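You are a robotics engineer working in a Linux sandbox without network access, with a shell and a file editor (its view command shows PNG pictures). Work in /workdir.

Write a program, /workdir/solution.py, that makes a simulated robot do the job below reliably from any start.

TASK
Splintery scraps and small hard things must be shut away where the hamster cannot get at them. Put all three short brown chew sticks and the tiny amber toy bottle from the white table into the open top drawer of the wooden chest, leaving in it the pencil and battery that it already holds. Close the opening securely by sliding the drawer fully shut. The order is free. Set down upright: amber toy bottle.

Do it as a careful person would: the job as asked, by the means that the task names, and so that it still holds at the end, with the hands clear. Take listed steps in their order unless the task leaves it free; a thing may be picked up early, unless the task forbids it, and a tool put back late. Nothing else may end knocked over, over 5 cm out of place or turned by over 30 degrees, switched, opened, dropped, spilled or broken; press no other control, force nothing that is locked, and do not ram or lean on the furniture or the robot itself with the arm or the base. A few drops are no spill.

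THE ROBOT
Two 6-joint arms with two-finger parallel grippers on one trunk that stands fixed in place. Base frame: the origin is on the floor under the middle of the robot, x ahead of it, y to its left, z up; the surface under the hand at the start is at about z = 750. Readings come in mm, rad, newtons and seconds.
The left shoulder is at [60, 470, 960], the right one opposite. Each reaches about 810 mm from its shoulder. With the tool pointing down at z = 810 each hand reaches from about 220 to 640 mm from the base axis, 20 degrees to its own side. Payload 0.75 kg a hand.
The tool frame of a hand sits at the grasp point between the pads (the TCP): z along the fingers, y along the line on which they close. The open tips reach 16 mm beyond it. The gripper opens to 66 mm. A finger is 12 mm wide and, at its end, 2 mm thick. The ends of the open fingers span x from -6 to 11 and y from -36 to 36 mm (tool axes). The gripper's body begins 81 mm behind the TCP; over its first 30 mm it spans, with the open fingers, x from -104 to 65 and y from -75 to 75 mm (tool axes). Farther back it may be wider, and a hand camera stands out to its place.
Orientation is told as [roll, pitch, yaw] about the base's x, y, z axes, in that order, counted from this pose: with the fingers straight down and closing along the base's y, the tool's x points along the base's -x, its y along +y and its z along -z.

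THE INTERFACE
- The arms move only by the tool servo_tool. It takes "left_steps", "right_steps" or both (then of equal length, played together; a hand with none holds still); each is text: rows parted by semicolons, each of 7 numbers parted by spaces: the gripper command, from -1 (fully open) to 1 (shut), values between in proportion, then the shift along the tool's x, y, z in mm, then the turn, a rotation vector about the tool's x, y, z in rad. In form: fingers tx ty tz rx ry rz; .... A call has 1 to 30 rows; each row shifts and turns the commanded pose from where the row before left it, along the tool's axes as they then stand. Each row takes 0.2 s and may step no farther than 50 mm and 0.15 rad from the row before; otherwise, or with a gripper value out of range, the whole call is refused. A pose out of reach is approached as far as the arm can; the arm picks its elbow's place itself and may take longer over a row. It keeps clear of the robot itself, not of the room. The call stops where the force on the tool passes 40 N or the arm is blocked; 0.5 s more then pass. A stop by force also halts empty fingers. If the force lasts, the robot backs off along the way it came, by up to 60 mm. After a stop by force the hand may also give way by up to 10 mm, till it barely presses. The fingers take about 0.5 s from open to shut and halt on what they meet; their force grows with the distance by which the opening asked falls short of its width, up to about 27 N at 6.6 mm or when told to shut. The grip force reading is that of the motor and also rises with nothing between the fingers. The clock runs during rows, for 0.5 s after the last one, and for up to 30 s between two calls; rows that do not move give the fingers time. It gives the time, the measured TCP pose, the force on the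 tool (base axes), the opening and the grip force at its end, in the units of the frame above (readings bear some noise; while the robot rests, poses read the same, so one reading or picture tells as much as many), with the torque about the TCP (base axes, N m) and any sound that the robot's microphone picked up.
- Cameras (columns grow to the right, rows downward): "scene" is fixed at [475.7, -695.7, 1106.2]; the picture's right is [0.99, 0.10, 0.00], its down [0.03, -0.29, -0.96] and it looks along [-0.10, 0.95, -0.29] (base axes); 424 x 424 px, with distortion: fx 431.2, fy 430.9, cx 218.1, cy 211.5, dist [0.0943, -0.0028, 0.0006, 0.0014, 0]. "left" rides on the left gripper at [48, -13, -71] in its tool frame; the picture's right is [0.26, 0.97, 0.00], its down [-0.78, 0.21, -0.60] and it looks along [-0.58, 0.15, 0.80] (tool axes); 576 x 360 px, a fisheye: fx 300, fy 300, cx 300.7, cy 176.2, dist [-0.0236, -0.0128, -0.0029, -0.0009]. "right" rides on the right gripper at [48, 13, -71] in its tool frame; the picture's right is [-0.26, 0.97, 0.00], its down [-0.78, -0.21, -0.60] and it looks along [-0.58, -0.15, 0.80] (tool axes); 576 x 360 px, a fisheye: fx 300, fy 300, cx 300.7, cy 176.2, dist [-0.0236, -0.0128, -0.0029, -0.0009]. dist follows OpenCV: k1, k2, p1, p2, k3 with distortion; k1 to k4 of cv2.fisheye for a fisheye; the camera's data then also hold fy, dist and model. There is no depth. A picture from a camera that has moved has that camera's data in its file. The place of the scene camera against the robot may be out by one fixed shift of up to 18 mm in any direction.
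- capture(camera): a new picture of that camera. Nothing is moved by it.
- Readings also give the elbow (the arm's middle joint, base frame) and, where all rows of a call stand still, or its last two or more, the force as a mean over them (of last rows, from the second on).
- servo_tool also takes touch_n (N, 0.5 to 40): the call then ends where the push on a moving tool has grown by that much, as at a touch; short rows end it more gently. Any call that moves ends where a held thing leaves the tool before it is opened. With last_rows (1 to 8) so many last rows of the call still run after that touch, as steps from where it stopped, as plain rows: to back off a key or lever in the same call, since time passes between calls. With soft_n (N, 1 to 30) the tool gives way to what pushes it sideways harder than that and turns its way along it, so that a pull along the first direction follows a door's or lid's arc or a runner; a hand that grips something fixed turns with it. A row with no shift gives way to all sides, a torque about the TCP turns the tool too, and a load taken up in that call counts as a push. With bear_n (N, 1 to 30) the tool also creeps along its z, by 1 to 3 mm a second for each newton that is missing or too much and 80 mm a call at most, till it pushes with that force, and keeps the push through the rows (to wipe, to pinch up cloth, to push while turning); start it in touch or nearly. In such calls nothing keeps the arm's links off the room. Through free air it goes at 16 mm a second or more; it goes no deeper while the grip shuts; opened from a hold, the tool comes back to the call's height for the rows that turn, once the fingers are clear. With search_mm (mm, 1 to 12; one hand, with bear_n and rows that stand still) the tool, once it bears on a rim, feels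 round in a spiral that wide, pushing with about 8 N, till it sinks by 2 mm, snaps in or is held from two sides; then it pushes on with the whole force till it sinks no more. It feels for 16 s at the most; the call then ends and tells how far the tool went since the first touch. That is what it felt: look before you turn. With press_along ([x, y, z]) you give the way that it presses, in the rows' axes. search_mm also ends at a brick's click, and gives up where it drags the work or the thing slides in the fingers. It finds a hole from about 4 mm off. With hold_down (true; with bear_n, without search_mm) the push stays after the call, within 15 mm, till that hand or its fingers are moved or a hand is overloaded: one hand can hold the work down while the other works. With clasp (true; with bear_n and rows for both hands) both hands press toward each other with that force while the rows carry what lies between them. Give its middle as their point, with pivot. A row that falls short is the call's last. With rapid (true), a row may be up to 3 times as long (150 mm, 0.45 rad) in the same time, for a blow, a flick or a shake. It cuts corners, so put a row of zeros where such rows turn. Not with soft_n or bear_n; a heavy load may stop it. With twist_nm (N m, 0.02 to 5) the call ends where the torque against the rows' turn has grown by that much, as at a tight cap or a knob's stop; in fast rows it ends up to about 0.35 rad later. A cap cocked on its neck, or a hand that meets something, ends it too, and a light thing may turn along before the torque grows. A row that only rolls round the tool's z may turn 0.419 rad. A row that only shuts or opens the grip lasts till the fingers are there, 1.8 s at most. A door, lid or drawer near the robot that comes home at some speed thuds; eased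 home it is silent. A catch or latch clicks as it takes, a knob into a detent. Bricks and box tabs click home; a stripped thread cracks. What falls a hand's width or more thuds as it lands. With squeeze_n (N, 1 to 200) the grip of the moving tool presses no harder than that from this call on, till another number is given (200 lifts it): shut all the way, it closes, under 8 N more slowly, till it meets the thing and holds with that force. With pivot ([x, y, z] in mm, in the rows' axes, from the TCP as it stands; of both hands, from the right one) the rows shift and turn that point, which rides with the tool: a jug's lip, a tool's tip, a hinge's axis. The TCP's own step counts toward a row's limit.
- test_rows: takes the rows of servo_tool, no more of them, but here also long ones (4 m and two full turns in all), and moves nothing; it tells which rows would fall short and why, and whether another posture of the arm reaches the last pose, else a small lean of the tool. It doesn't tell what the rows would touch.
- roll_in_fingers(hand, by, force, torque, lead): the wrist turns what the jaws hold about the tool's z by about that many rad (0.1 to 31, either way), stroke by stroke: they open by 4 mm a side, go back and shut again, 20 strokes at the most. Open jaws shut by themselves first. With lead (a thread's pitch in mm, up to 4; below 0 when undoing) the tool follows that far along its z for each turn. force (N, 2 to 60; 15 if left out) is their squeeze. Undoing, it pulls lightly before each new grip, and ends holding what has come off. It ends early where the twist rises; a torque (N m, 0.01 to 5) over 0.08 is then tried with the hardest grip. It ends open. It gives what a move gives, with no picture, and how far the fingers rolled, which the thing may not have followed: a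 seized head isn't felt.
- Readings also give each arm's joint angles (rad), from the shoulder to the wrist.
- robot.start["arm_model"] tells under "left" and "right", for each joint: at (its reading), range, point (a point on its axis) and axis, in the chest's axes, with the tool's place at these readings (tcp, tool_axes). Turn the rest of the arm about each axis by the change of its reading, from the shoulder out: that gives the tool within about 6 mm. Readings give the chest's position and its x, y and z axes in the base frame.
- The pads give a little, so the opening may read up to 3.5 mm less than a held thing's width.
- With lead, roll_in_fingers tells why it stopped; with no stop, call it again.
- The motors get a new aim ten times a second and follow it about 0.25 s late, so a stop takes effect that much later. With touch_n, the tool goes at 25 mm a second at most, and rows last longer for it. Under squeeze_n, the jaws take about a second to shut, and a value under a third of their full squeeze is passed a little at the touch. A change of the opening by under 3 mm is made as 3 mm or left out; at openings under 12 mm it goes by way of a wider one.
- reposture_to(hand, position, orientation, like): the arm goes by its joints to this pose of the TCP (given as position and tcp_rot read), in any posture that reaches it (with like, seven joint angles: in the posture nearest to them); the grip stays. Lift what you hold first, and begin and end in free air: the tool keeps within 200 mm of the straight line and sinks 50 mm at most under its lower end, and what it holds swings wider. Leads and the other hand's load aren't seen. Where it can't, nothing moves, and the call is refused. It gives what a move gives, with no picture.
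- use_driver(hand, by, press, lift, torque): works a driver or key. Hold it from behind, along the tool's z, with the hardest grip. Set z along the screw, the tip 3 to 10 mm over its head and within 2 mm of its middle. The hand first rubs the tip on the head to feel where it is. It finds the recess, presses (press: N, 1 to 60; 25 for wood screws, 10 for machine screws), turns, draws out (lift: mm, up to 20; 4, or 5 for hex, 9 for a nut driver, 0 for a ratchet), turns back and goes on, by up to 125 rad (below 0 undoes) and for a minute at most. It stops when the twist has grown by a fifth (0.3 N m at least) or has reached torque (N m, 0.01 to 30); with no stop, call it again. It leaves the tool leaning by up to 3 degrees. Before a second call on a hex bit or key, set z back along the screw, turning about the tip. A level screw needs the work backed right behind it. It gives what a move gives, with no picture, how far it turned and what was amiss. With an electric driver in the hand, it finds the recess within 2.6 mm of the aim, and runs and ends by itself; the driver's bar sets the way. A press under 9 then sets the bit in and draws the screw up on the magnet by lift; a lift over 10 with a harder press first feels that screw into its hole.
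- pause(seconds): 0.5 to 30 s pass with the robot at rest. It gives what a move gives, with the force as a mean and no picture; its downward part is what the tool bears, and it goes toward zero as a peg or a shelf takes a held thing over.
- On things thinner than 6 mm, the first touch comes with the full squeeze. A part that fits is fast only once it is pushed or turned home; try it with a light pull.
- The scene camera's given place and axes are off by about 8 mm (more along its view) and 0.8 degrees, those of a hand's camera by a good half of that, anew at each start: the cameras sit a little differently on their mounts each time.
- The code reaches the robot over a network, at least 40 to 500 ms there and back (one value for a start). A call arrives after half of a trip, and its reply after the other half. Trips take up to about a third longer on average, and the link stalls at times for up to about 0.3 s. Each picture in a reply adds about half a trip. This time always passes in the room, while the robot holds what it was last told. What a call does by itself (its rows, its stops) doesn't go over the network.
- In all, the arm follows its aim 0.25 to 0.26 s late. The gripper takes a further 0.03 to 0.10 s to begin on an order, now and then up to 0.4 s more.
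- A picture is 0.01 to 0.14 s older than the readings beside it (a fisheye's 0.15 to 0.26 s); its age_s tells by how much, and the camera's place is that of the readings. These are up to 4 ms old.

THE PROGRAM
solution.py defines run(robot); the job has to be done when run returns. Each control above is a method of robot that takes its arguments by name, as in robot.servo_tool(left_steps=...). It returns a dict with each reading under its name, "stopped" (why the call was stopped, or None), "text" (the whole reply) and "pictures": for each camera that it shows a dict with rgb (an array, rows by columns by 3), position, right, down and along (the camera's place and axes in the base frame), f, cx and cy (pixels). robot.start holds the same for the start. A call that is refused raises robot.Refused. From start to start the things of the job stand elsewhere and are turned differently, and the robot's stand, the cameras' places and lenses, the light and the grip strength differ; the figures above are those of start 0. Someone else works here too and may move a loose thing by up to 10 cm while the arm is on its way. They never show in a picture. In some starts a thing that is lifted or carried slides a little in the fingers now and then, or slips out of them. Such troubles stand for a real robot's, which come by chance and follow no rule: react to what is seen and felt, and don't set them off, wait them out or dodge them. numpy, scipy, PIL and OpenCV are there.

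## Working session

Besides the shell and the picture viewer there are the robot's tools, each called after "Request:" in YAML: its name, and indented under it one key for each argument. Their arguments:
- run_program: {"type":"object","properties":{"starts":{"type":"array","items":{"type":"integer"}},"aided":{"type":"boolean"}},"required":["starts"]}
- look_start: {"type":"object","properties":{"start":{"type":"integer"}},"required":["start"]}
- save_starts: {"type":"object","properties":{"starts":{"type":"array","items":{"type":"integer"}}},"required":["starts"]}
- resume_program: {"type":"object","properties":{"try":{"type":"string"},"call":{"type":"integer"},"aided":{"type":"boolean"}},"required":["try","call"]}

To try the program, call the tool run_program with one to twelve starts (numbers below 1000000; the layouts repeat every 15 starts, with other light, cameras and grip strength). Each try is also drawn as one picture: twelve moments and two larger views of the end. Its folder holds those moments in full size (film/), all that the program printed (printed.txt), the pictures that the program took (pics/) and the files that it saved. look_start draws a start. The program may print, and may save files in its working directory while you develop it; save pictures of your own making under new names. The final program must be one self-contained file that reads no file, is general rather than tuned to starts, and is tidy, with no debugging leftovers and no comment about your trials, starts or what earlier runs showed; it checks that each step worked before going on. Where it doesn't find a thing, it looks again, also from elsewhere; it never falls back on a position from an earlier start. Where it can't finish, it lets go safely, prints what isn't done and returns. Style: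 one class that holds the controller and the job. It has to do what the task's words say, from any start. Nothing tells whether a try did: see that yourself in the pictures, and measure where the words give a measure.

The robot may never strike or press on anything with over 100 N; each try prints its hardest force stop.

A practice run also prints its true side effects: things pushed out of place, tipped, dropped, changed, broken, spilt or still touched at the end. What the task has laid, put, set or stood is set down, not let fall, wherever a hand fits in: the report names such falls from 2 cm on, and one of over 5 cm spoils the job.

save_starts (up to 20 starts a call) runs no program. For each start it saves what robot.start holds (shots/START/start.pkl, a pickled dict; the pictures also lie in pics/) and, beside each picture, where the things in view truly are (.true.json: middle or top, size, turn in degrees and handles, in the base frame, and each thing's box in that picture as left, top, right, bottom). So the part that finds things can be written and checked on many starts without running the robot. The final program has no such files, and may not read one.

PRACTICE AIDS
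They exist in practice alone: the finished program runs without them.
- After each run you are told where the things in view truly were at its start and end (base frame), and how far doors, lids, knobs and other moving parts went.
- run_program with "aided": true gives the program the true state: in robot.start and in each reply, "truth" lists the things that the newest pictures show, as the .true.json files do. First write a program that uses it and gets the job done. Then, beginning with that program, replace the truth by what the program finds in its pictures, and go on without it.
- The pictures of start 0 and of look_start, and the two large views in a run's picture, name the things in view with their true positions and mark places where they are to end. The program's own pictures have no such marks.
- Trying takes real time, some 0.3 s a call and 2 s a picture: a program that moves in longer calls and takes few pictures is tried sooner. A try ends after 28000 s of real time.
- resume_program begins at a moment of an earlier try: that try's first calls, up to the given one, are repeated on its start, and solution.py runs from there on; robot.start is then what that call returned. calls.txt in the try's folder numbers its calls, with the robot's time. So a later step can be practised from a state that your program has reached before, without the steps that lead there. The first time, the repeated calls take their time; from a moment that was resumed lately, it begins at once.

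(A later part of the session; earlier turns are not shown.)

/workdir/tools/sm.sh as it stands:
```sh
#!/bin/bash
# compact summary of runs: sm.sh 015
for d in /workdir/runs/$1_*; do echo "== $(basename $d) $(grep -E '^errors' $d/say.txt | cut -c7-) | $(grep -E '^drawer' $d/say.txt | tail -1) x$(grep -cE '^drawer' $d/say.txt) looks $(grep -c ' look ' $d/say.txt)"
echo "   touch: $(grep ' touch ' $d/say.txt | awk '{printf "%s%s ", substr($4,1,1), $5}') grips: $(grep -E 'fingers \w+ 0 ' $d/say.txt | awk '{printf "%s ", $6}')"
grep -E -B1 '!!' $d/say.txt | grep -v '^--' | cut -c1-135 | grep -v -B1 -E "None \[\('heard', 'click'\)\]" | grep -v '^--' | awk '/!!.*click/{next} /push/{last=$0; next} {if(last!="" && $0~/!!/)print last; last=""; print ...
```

```bash
cd /workdir; tools/sm.sh 019; grep -v '   \.' runs/019_start77/say.txt | cut -c1-190 | head -70
```

```text
== 019_start75  [-0.4  0.1 -0.2  1.8 -0.4 -2.8] [ 1.   0.2  0.1 -3.6 -1.5 -1.4] [True, True] | drawer [420. 256.] 0.0 339.0 0.53 x3 looks 30
   touch: r2.6 r7.1 l4.2 l3.2 r2.4 r4.8 l5.6 l2.8 l4.9 l3.4 r2.1 r2.8 l4.6 l2.9  grips: 11.6 11.2 10.2 10.2 10.2 10.2 10.2 1.0 
#407 t562 stroke [49.5 34. ] True left 2.0 [] F [-23.3, 1.2, 14.1]
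== 019_start76  [ 0.7  0.2 -0.3 -1.9 -1.  -0.5] [ 0.1  0.3  0.2 -0.5 -2.3 -0.2] [True, True] | drawer [372. 156.] 0.0 343.0 0.48 x3 looks 33
   touch: r1.5 r7.5 l1.5 l6.3 r1.7 r1.7 l1.7 l2.7 r1.2 r1.4 l1.5 l3.0 r0.4 r1.2 l1.1 l2.0  grips: 11.2 11.2 10.2 10.2 10.2 10.2 10.2 10.2 0.0 
   . #459 t631 push 2.0 F [-27.2, 6.3, 14.1] []
   !! 460 stopped in row 1 (left hand): the force on the tool passed its limit at 48 N (the readings are from after the stop); the comm
#460 t632 stroke [48. 34.] True left 4.5 [] F [-7.6, 3.4, -0.4]
== 019_start77  [ 0.1 -0.  -1.   0.1  3.9  0.2] [ 1.3  0.4  0.1 -1.9 -1.2 -0.4] [True, True] | drawer [360. 264.] 0.5 347.0 0.43 x11 looks 49
   touch: r3.4 r3.3 l3.0 l3.1  grips: 10.1 10.1 0.0 
#277 t439 stroke [50.1 34. ] True left 6.2 [] F [-9.9, 2.2, 8.1]
== 019_start78  [ 1.2  0.3  0.4 -2.5 -0.  -1.3] [-0.6  0.7  0.6  1.4  0.2  2. ] [True, True] | drawer [366. 256.] 1.0 337.0 0.45 x4 looks 49
   touch: r5.2 r5.4 l1.2 l1.2 l1.3 l0.1 r2.9 r3.2 l1.0 l0.1 r3.3 r2.7 l1.9 l-0.0  grips: 11.2 11.4 10.2 10.3 10.2 10.2 10.2 0.0 
#469 t784 stroke [43.7 34. ] True left -5.0 [] F [-25.7, 1.3, 14.8]
== 019_start79  [-0.6  0.1  0.3  3.5  0.9 -0.5] [ 1.7  0.2 -0.3 -3.4 -0.2 -4.1] [True, True] | drawer [364. 258.] 0.5 339.0 0.48 x3 looks 30
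   touch: r4.2 r4.1 l1.4 l0.0 l0.8 l0.8 l-0.2 l1.0 l-0.9 r3.6 r2.3 l0.2 l0.6  grips: 11.3 11.5 10.1 10.1 10.1 10.1 0.0 
#114 t178 touch left 1.4 err [ 0.8 -4.8  1.3] F [-9.9, 23.3, 5.2]
   !! 123 stopped in row 1 (left hand): the held thing left the tool; the commanded pose is now the measured one []
#413 t599 stroke [48.9 34. ] True left -0.0 [] F [-26.8, 3.0, 16.5]
== 019_start80  [ 0.2 -0.  -0.   1.6 -0.2  0.3] [ 0.7  0.4 -0.  -0.7 -2.8  2.6] [True, True] | drawer [270.  58.] 0.5 343.0 0.54 x3 looks 25
   touch: r2.2 r6.0 r1.4 r3.0 r1.7 r1.2 r3.0 r2.9  grips: 11.2 10.2 10.2 10.4 0.0 
#299 t396 stroke [56.4 34. ] True left 5.9 [] F [-22.4, 7.4, 13.0]
== 019_start81  [-0.   0.   0.1  2.1  0.4  0.8] [ 1.7  0.2 -0.  -4.5 -1.3 -0.4] [True, True] | drawer [366. 206.] 0.0 341.0 0.51 x3 looks 36
   touch: r2.3 r7.1 l2.5 l4.7 r2.3 r2.7 l2.2 l1.7 r2.2 r2.8 l2.3 l0.1 r1.6 r2.1 l1.8 l0.9  grips: 11.3 11.2 10.2 10.2 10.3 10.2 10.3 10.2 0.0 
#459 t754 stroke [49. 34.] True left 4.2 [] F [-28.8, 2.8, 16.8]
== 019_start82  [ 0.8  0.2  0.1  0.2  1.3 -1.1] [-0.8  0.4  0.2  3.3 -1.8  1.7] [True, True] | drawer [366. 258.] 1.0 343.0 0.52 x3 looks 31
   touch: l0.9 l3.9 r1.4 r0.7 l0.6 l1.2 r0.7 r0.3 l1.3 l1.3 r1.7 r1.2 l0.6 l1.3  grips: 11.2 10.1 10.1 10.1 10.1 10.1 10.1 0.0 
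#400 t538 stroke [46.9 34. ] True left 5.9 [] F [-30.8, 3.6, 18.0]
== 019_start84  [ 0.2  0.2 -0.4 -1.1 -0.5 -1.5] [ 0.4 -0.   0.  -2.1  0.5  0.5] [True, True] | drawer [422. 502.] 0.0 345.0 0.47 x3 looks 25
   touch: l1.3 l4.6 l1.9 l4.8 l1.7 l4.2 l1.4 l2.1  grips: 11.3 10.3 10.3 10.1 0.0 
#273 t360 stroke [46.6 34. ] True left 11.2 [] F [-12.3, -0.9, 9.0]
#4 t6 look left [ 167.   81. 1129.] st1[638.4 -73. ] / 1
drawer [ 192. -146.] 0.5 325.0 0.33
#7 t12 look left [ 114.  -46. 1129.] sd1[ 325.9 -125.3] sd1[496.8 -90.9] bd1[ 367.9 -116.8] / 4
#10 t16 look left [  82.  -11. 1111.] sd2[ 331.3 -121.8] bd2[ 374.4 -113.7] / 4
#13 t20 look left [ 187.   -6. 1127.] bd3[ 370.3 -107.1] / 4
drawer [ 186. -172.] 4.5 368.0 0.22
#16 t27 look left [ 146.  -80. 1118.] sd3[ 325.6 -121.8] sd2[500.4 -85. ] bd4[ 369.1 -112.5] / 4
#19 t32 look left [ 127.  -31. 1108.] bd5[ 369.2 -112.7] / 4
#22 t36 look left [ 130.  -15. 1116.] sd4[ 325.7 -124.3] sd3[500.6 -87.3] bd6[ 369.3 -115.1] / 4
drawer [ 176. -172.] 1.0 365.0 0.27
#25 t42 look left [ 107.  -83. 1124.] sd5[ 325.3 -124.3] sd4[500.5 -87.4] bd7[ 368.9 -115.1] / 4
#28 t47 look left [ 126.  -25. 1113.] / 4
#31 t51 look left [ 133.  -13. 1110.] sd6[ 325.4 -125.2] bd8[ 369.1 -116. ] / 4
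drawer [ 174. -170.] 0.0 366.0 0.29
#34 t58 look left [ 174.   26. 1136.] st1[ 336.4 -129.9] st1[529.6 -93.3] st2[664.  -76.7] bt1[ 384.6 -121.6] / 7
drawer [ 180. -152.] -1.5 367.0 0.44
#37 t64 look left [ 107.  -52. 1115.] sd7[ 318.7 -117.5] sd5[493.8 -82.5] bd9[ 361.9 -109. ] / 7
#40 t69 look left [  73.  -13. 1108.] sd8[ 318.8 -117.5] bd10[ 362.  -109.1] / 7
#43 t73 look left [ 185.  -12. 1123.] sd9[ 318.4 -118.9] bd11[ 361.6 -110.4] / 7
drawer [ 168. -166.] 0.0 379.0 0.24
#46 t80 look left [  56.  -66. 1112.] sd10[ 318.3 -120.2] sd6[493.5 -84.8] bd12[ 361.6 -111.6] / 7
#49 t84 look left [  58.  -29. 1108.] / 7
#52 t88 look left [ 128.   -4. 1116.] sd11[ 318.4 -120.8] bd13[ 361.7 -112.2] / 7
drawer [ 168. -168.] 0.5 365.0 0.22
#55 t94 look left [  55.  -65. 1123.] sd12[ 318.3 -121.1] sd7[493.7 -85.6] bd14[ 361.8 -112.4] / 7
#58 t98 look left [  58.  -33. 1105.] / 7
#61 t102 look left [ 127.   -6. 1117.] sd13[ 318.4 -121.6] bd15[ 361.9 -113. ] / 7
drawer [ 168. -170.] 1.0 363.0 0.22
#64 t109 look left [ 169.  233. 1136.] st2[ 336.7 -131.7] bt2[ 384.  -123.5] / 7
drawer [374. 280.] 0.5 285.0 0.56
#67 t114 look left [ 332.  237. 1115.] st1[506.7 -98.4] / 7
#70 t118 look left [ 317.  268. 1113.] st1[ 323.5 -133.1] bt1[ 369.  -124.9] / 7
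#73 t123 look left [ 440.  275. 1113.] st2[504.4 -97.3] / 7
drawer [360. 290.] -1.0 391.0 0.37
#76 t130 look left [ 378.  342. 1041.] / 7
#79 t134 look left [ 373.  259. 1050.] st2[ 324.8 -131.1] bt2[ 370.  -123.6] / 6
#83 t143 look right [ 306. -149. 1003.] st3[512.7 -88.5] st1[632.3 -71.3] bt3[ 380.5 -116.4] / 7
#86 t147 look right [ 208. -133.  994.] st3[ 339.7 -121.8] bt4[ 384.3 -113.1] / 7
#89 t152 look right [ 240.  -97. 1004.] st4[ 339.4 -121.8] st4[515.9 -84.3] bt5[ 383.8 -113.1] / 7
#92 t156 look right [ 271. -164.  960.] st5[ 339.5 -121.7] st5[515.7 -84.1] bt6[ 383.8 -113. ] / 7
#95 t161 look right [ 314. -224.  998.] st6[ 339.6 -121.6] bt7[ 383.8 -113. ] / 7
#99 t171 look left [315.  34. 992.] st7[ 335.2 -115.8] st6[513.9 -74.3] st2[636.8 -53.7] bt8[ 380.  -106.2] / 7
#102 t176 look left [258.  -2. 961.] st8[ 334.9 -115.5] bt9[ 379.7 -105.9] / 7
#105 t180 look left [199. -47. 993.] st9[ 334.6 -114.6] st7[513.3 -73.5] bt10[ 379.4 -105.1] / 7
drawer [360. 264.] 0.5 347.0 0.43
errors [ 0.1 -0.  -1.   0.1  3.9  0.2] [ 1.3  0.4  0.1 -1.9 -1.2 -0.4] [True, True]
plan stick table [ 334.6 -114.6] right>table pitch 15 skew 0 roll 0 cost 9.2 [300. -40.] 345.0
#109 t196 look right [ 251. -140.  909.] st10[ 334.4 -114.9] bt11[ 379.  -105.3] / 7
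plan stick table [ 334.4 -114.9] right>table pitch 10 skew 0 roll -5 cost 8.7 [280. -60.] 120.0
#120 t211 touch right 3.4 err [-0.3 -1.   3.4] F [-0.7, -2.3, 11.5]
#121 t214 fingers right 0 10.1 14.0
#136 t233 touch right 3.3 err [ 3.5 -0.9  3.4] F [-0.5, 0.2, 7.5]
#144 t244 look right [ 314. -123.  913.] st2[283. -60.] / 7
plan stick table [283. -60.] left>drawer pitch 5 skew 0 roll 0 cost 0.9 [480. 200.] 150.0
#150 t261 look left [251.   6. 913.] st3[281.9 -59.5] bt12[ 377.8 -105.6] / 7
plan stick table [281.9 -59.5] left>drawer pitch 5 skew 0 roll 0 cost 0.9 [480. 200.] 150.0
#162 t276 touch left 3.0 err [-0.2  1.4  3. ] F [1.5, -8.1, 11.4]
#163 t279 fingers left 0 10.1 14.3
#178 t299 touch left 3.1 err [-0.4 -2.6  3.2] F [1.4, -2.1, 6.6]
#184 t306 look left [425. 211. 964.] sd2[482.1 199.7] / 7
#187 t310 look left [ 373.  327. 1040.] / 7
#190 t314 look left [ 375.  240. 1051.] bt13[ 377.1 -105.8] sd3[482.9 199.2] / 7
#193 t320 look left [209. -69. 956.] st8[511.1 -73.9] bt14[ 376.9 -105.7] / 7
#196 t324 look left [ 198. -108.  982.] st9[510.8 -73.4] bt15[ 376.8 -105.5] / 7
#199 t329 look left [ 203.  -45. 1006.] st10[510.4 -73.4] bt16[ 376.8 -105.3] / 7
#202 t333 look left [367.  -4. 964.] st11[509.5 -76.8] st3[628.4 -57.7] / 7
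#205 t337 look left [366. -46. 985.] st12[509.1 -76.6] st4[628.  -57.1] / 7
#208 t341 look left [ 300.   -9. 1004.] st13[509.1 -76.7] st5[627.9 -57.1] / 7
#211 t345 look left [278. -48. 962.] st14[509.  -76.7] bt17[ 378.  -107.2] / 7
#214 t350 look left [271. -99. 974.] st15[508.9 -76.4] bt18[ 378.1 -107.1] / 7
```

View /workdir/runs/019_start77/film.png

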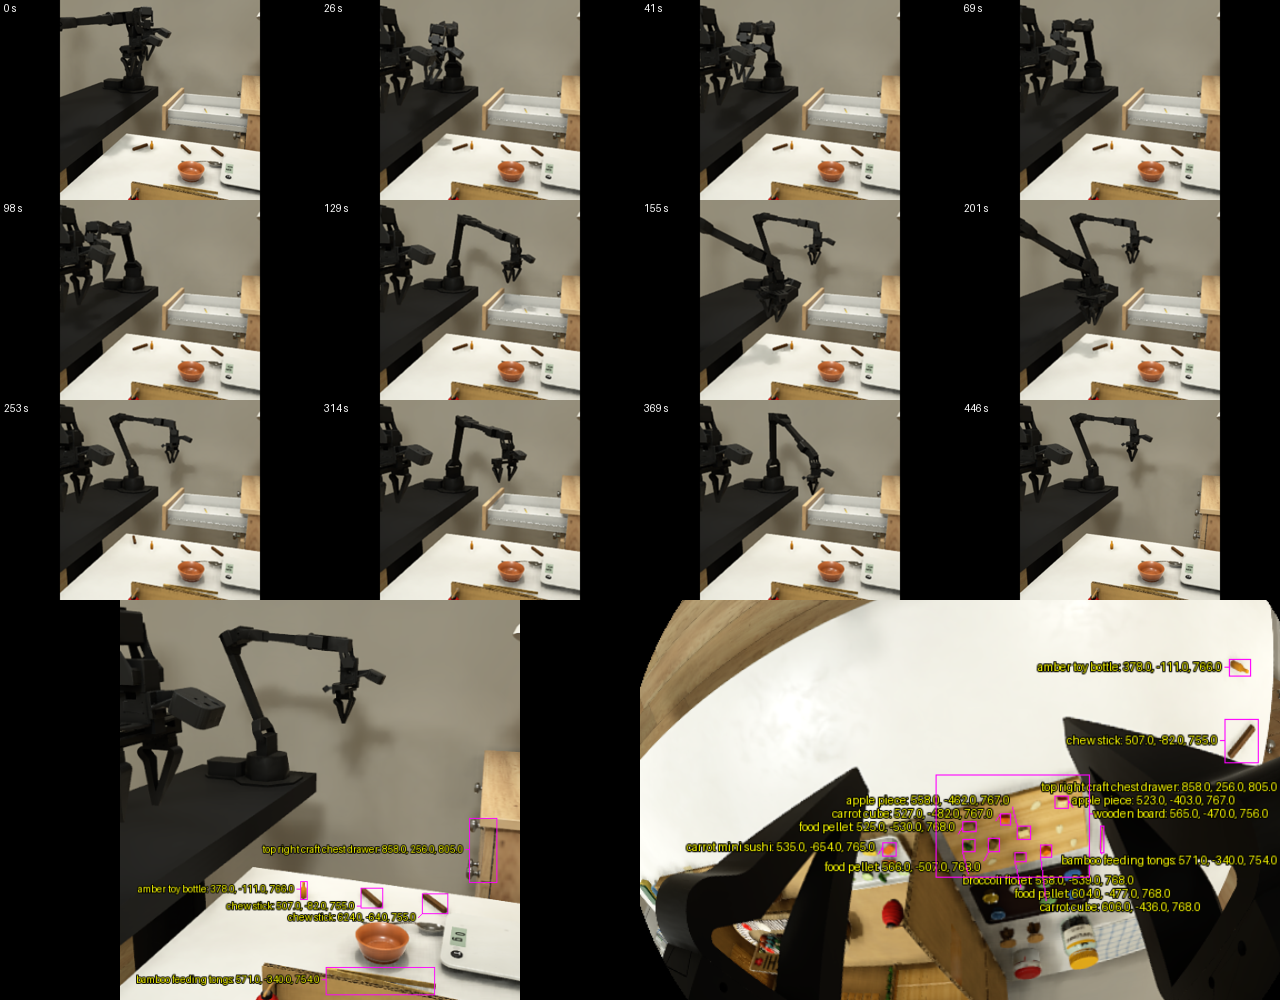

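```bash
cd /workdir; ls; ls runs | tail -15; wc -l src/*.py; cat src/a_head.py src/b_arm.py
```

```text
exp.py
exps
pics
runs
shots
solution.py
src
start0
tools
view
017_start0
017_start5
017_start9
018_start12
018_start2
018_start8
019_start75
019_start76
019_start77
019_start78
019_start79
019_start80
019_start81
019_start82
019_start84
  221 src/a_head.py
   71 src/b_arm.py
  316 src/c_see.py
  112 src/d_move.py
  143 src/e_plan.py
  201 src/f_job.py
  109 src/g_shut.py
   21 src/y_run.py
   50 src/z_dev.py
 1244 total
"""Puts the chew sticks and the toy bottle into the open drawer and slides it shut.

Lengths are in mm and angles in rad, in the base frame unless told otherwise.
A frame is a pair (position, axes); the axes are the columns of a matrix.
"""
import itertools
from contextlib import suppress
from types import SimpleNamespace

import cv2
import numpy as np
from scipy.linalg import block_diag
from scipy.spatial.transform import Rotation

HANDS = ("left", "right")
WANTED = {"bottle": 1, "stick": 3}

# The room. The drawer's own frame lies at the middle of its front face, x pointing inward.
LEVELS = {"table": 750.0, "drawer": 790.0}
PANEL_TOP, RIM_TOP, KNOB_TOP, CHEST_TOP, STAND_TOP = 874.0, 848.0, 832.0, 898.0, 895.0
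STAND_FRONT = 168.0
PANEL_THICKNESS, PANEL_HALF_WIDTH, KNOB = 18.0, 192.0, 30.0
INSIDE_FRONT, INSIDE_HALF_WIDTH, WALL = 31.0, 150.0, 12.0
CHEST_OVERHANG, CHEST_HALF_WIDTH = 13.0, 206.0
TABLE_FRONT, TABLE_SIDE = -145.0, -256.0
# Where to look for things, in the drawer's frame.
SEARCH = {"table": [(60, -390), (-60, -350), (200, -380), (40, -520), (-80, -500), (200, -560)],
          "drawer": [(125, 55), (125, -55), (220, 0)]}

# The map on which pictures are laid out.
CELL = 2.0
GRID = np.stack(np.meshgrid(np.arange(60, 900, CELL), np.arange(-700, 760, CELL), indexing="ij"), -1)

# The arms.
UP = np.array([0.0, 0, 1])
DOWN = np.diag([-1.0, 1.0, -1.0])
FLANGE = np.array([[0.0, 0, 1], [0, 1, 0], [-1, 0, 0]])
TIP = 16.0
WIDE = 66.0
TIP_CORNERS = np.array([[8.7, -33.2, TIP], [8.7, 33.2, TIP]])
GRASP_POINT = np.array([4.0, 0, TIP - 7])
HAND_BLOCKS = [((-30, -76, -111), (30, 76, -81)), ((38, -25, -90), (66, 25, -62)),
               ((-105, -26, -140), (-40, 26, -85)), ((-38, -38, -240), (38, 38, -130))]
JOINT_LIMITS = np.array([[-2.6, 0.185, 0.4, -1.3, 0.25, -2.6], [2.6, 2.0, 2.45, 1.3, 2.05, 2.6]])
FRICTION_LAG = np.array([2.5, 14, 7, 3, 6, 6]) / 1000
SQUEEZE = 16.0
FEELING_STEP = 2.5
FIRM_TOUCH = 15.0
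# What is unknown of an arm: its six joint offsets, its camera's shift and its camera's turn.
ARM_SPREAD = np.r_[np.radians([1.5, 1, 1, 3, 2, 1.5]), [4] * 3, np.radians([0.6] * 3)]
ARM_DRIFT = np.r_[[0.001] * 6, [0] * 6]

# The hand's attitudes that a plan chooses from; the pitches are in degrees.
PITCHES = np.arange(-40, 46, 5)
YAWS = np.radians(np.arange(0, 360, 15))
# A fallen bottle is stood up by pitching the hand, one way or the other as its neck points ahead or back.
RAISING_PITCHES = [(-35, 45), (45, -40)]
# Gaps round the hand (sideways, below) and what it costs a plan to have something within each.
GAPS, GAP_COSTS = [(3, 3), (10, 8), (20, 14)], np.array([40.0, 3, 1])
RELAY_COST = 3.0


class Setback(Exception):
    """A step did not go as it should."""


def among(thing, things):
    return any(other is thing for other in things)


def rotation(vector):
    vector = np.asarray(vector, float)
    return Rotation.from_rotvec(vector.reshape(-1, 3)).as_matrix().reshape(vector.shape + (3,))


def about(axis, angle):
    return rotation(np.multiply.outer(angle, np.eye(3)[axis]))


def transposed(axes):
    return np.swapaxes(axes, -1, -2)


def placed(points, pose, height=0.0):
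    """Points of a body that stands at pose (x, y, yaw) on the given height."""
    return np.asarray(points) @ about(2, pose[2]).T + [pose[0], pose[1], height]


def relative(points, pose):
    """Points on the map, told in the frame of a pose (x, y, yaw)."""
    return (np.asarray(points)[..., :2] - pose[:2]) @ about(2, pose[2])[:2, :2]


def prism(rings, sides):
    """Corners of a body of revolution about z, from pairs of radius and height."""
    turn = (np.arange(sides) + 0.5) * 2 * np.pi / sides
    return np.vstack([np.c_[r * np.cos(turn), r * np.sin(turn), np.full(sides, z)] for r, z in rings])


def laid(points, radius):
    """An upright body laid along x, resting on its side."""
    return (points - [0, 0, np.ptp(points[:, 2]) / 2]) @ about(1, np.pi / 2).T + [0, 0, radius]


def rounded_box(half, radius):
    """Corners of a box with rounded edges that rests on z = 0."""
    ways = np.array(list(itertools.product((0, 1), repeat=3))[1:])
    corner = np.subtract(half, radius) + radius * ways / np.linalg.norm(ways, axis=1, keepdims=True)
    return np.vstack([corner * signs for signs in itertools.product((-1, 1), repeat=3)]) + [0, 0, half[2]]


# A shape has corners, key points by which it is followed, limits for its hue, the least warmth and
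# glow (hue plus warmth) of its colour, and the least share of its outline that has plain ground next to it.
BOTTLE = prism([(5.2, 0), (5.8, 2), (5.8, 17), (2.7, 33)], 16)
SHAPES = {
    "stick": SimpleNamespace(kind="stick", corners=rounded_box([35, 5.5, 5.5], 3.2), hue=(0.39, 0.545), warmth=0.23,
                             glow=0.6, keys=np.array([[-35, 0, 5.5], [35, 0, 5.5]]), apart=0.55),
    "bottle": SimpleNamespace(kind="bottle", corners=BOTTLE, hue=(0.4, 0.68), warmth=0.45,
                              glow=0.96, keys=np.array([[0, 0, 12.0]]), apart=0.45),
    "fallen bottle": SimpleNamespace(kind="bottle", corners=laid(BOTTLE, 5.8), hue=(0.4, 0.68), warmth=0.5,
                                     glow=0.98, keys=np.array([[-16.5, 0, 5.8], [16.5, 0, 5.8]]), apart=0.68),
}


def block(low, high):
    """Points all over the surface of a box."""
    ticks = [np.linspace(a, b, int((b - a) / 32) + 2) for a, b in zip(low, high)]
    points = np.array(list(itertools.product(*ticks)))
    return points[((points == low) | (points == high)).any(1)]


FINGER = np.array([[x, y, TIP - s] for s in (0, 10, 22, 38, 58, 75)
                   for x in (max(1 - 0.45 * s, -30), 9 + 0.25 * s) for y in (0, min(2 + 0.55 * s, 33))])
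HAND = np.vstack([FINGER, FINGER * [1, -1, 1]] + [block(*corners) for corners in HAND_BLOCKS])
HAND_SPREAD = np.outer(np.repeat([0.5, -0.5, 0], [len(FINGER), len(FINGER), len(HAND) - 2 * len(FINGER)]), [0, 1, 0])


def hand_points(position, axes, opening):
    return position[..., None, :] + (HAND + np.multiply.outer(opening, HAND_SPREAD)) @ transposed(axes)


def attitude(yaw, pitch, roll=0.0):
    """Tool axes whose fingers close across the yaw's direction and are pitched toward it."""
    return about(2, yaw) @ about(0, roll) @ about(1, -pitch) @ DOWN


def resting(spot, level, axes, opening):
    """Where the TCP is when the fingertips rest on a level with the grasp point over a spot."""
    rise = axes[..., 2, :]
    lowest = np.minimum(rise[..., 0], 9 * rise[..., 0]) - np.abs(rise[..., 1]) * (opening / 2 + 1) + rise[..., 2] * TIP
    position = spot @ np.eye(2, 3) - axes @ GRASP_POINT
    position[..., 2] = LEVELS[level] - lowest
    return position


def disc(radius):
    return cv2.getStructuringElement(cv2.MORPH_ELLIPSE, (2 * round(radius / CELL) + 1,) * 2)


def project(lens, points):
    """Pixels of points that are given in a fisheye camera's frame."""
    radius = np.hypot(points[..., 0], points[..., 1]) + 1e-9
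    angle = np.minimum(np.arctan2(radius, points[..., 2]), 1.4)
    scale = angle * np.polyval(np.r_[lens["dist"][::-1], 1], angle ** 2) / radius
    return points[..., :2] * scale[..., None] * [lens["f"], lens["fy"]] + [lens["cx"], lens["cy"]]


def pixels_of(view, points):
    return project(view.lens, (points - view.position) @ view.axes)


def sampled(image, pixels):
    """The image's values at a table of pixels; zero outside it."""
    return cv2.remap(np.asarray(image, np.float32), pixels.astype(np.float32), None, cv2.INTER_LINEAR)


def cell_of(point):
    index = np.rint((np.asarray(point)[..., :2] - GRID[0, 0]) / CELL).astype(int)
    return tuple(np.moveaxis(np.clip(index, 0, np.subtract(GRID.shape[:2], 1)), -1, 0))


def mean_along(layer, lines, yaw):
    """For each cell, the layer's mean along lines (x0, y0, x1, y1) that are turned by yaw about it."""
    ends = np.reshape(lines, (-1, 2)) @ about(2, yaw)[:2, :2].T / CELL
    half = int(np.abs(ends).max()) + 2
    kernel = np.zeros((2 * half + 1,) * 2, np.float32)
    for start, end in ends.reshape(-1, 2, 2):
        index = np.rint(np.linspace(start, end, int(2 * np.linalg.norm(end - start)) + 1)).astype(int) + half
        np.add.at(kernel, tuple(index.T), 1)
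    return cv2.filter2D(layer, -1, kernel / kernel.sum(), borderType=cv2.BORDER_CONSTANT)


def outline_of(corners):
    return [np.r_[a, b] for a, b in zip(corners, np.roll(corners, 1, axis=0))]


def slopes(function, values, free):
    """A function's value and its derivatives by the free ones of its arguments."""
    value = function(values)
    jacobian = np.zeros((len(value), len(values)))
    for index in free:
        nudged = values.copy()
        nudged[index] += 1e-4
        jacobian[:, index] = (function(nudged) - value) / 1e-4
    return value, jacobian


def updated(estimate, misfit, free, noise):
    """One iterated Kalman update of (values, covariance), and how surprising the measurement was."""
    prior, covariance = estimate
    values = prior
    for _ in range(3):
        error, jacobian = slopes(misfit, values, free)
        innovation = jacobian @ (values - prior) - error
        weight = np.linalg.inv(jacobian @ covariance @ jacobian.T + noise ** 2 * np.eye(len(error)))
        gain = covariance @ jacobian.T @ weight
        values = prior + gain @ innovation
    covariance = covariance - gain @ jacobian @ covariance
    return (values, (covariance + covariance.T) / 2), innovation @ weight @ innovation


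class Job:
    """The controller of both arms and the job that they do."""

    def __init__(self, robot):
        self.robot = robot
        self.readings = robot.start
        self.arms = {hand: self.describe_arm(hand) for hand in HANDS}
        self.estimate = (np.zeros(24), np.diag(np.tile(ARM_SPREAD, 2) ** 2))
        for hand in HANDS:
            self.view_of(hand, robot.start["pictures"][hand])
        self.things = []
        self.drawer = None
        self.aim, self.bad_aims = None, []
        self.spare_moves = 2
        self.clear = {level: np.zeros(GRID.shape[:2], bool) for level in LEVELS}

    # Kinematics. Joints: heading, rise, elbow bend, forearm roll, wrist pitch, tool roll.

    def describe_arm(self, hand):
        start = self.robot.start
        model = start["arm_model"][hand]
        points = np.array([model["point"][1], model["point"][3], model["point"][5], model["tcp"]])
        position, axes = self.read_frame(hand)
        picture = start["pictures"][hand]
        return SimpleNamespace(
            shoulder=points[0] + start["chest position"],
            links=np.linalg.norm(np.diff(points, axis=0), axis=1),
            mount=((picture["position"] - position) @ axes, axes.T @ self.picture_axes(picture)),
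            errors=np.arange(12) + 12 * HANDS.index(hand),
            command=(position, axes), ways=np.zeros(6), opening=WIDE, darks=[], tips_seen=False)

    @staticmethod
    def picture_axes(picture):
        return np.array([picture["right"], picture["down"], picture["along"]]).T

    def read_frame(self, hand):
        turn = Rotation.from_euler("xyz", self.readings[hand + "_tcp_rot"]).as_matrix()
        return np.array(self.readings[hand + "_position"]), turn @ DOWN

    def joints_for(self, hand, position, axes):
        """The joint angles for a pose; one that is out of reach is drawn in toward the shoulder."""
        arm = self.arms[hand]
        upper, fore, tool = arm.links
        x, y, z = np.moveaxis(position - tool * axes[..., 2] - arm.shoulder, -1, 0)
        bend = np.arccos(np.clip((x * x + y * y + z * z - upper ** 2 - fore ** 2) / (2 * upper * fore), -1, 0.96))
        heading = np.arctan2(y, x)
        rise = np.arctan2(z, np.hypot(x, y)) + np.arctan2(fore * np.sin(bend), upper + fore * np.cos(bend))
        wrist = transposed(about(2, heading) @ about(1, bend - rise)) @ axes @ FLANGE.T
        return np.stack([heading, rise, bend, np.arctan2(wrist[..., 1, 0], -wrist[..., 2, 0]),
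                         np.arccos(np.clip(wrist[..., 0, 0], -1, 1)),
                         np.arctan2(wrist[..., 0, 1], wrist[..., 0, 2])], -1)

    def frame_at(self, hand, joints):
        arm = self.arms[hand]
        upper = about(2, joints[..., 0]) @ about(1, -joints[..., 1])
        fore = upper @ about(1, joints[..., 2])
        axes = fore @ about(0, joints[..., 3]) @ about(1, joints[..., 4]) @ about(0, joints[..., 5]) @ FLANGE
        return arm.shoulder + np.stack([upper[..., 0], fore[..., 0], axes[..., 2]], -1) @ arm.links, axes

    def mount(self, hand, values):
        """The camera's frame in the tool frame."""
        arm = self.arms[hand]
        errors = values[arm.errors]
        return arm.mount[0] + errors[6:9], rotation(errors[9:]) @ arm.mount[1]

    def camera(self, view, values):
        """Where the camera of a view truly was, if the arms' errors are these values."""
        position, axes = self.frame_at(view.hand, view.joints + values[self.arms[view.hand].errors[:6]])
        shift, turn = self.mount(view.hand, values)
        return position + axes @ shift, axes @ turn
```

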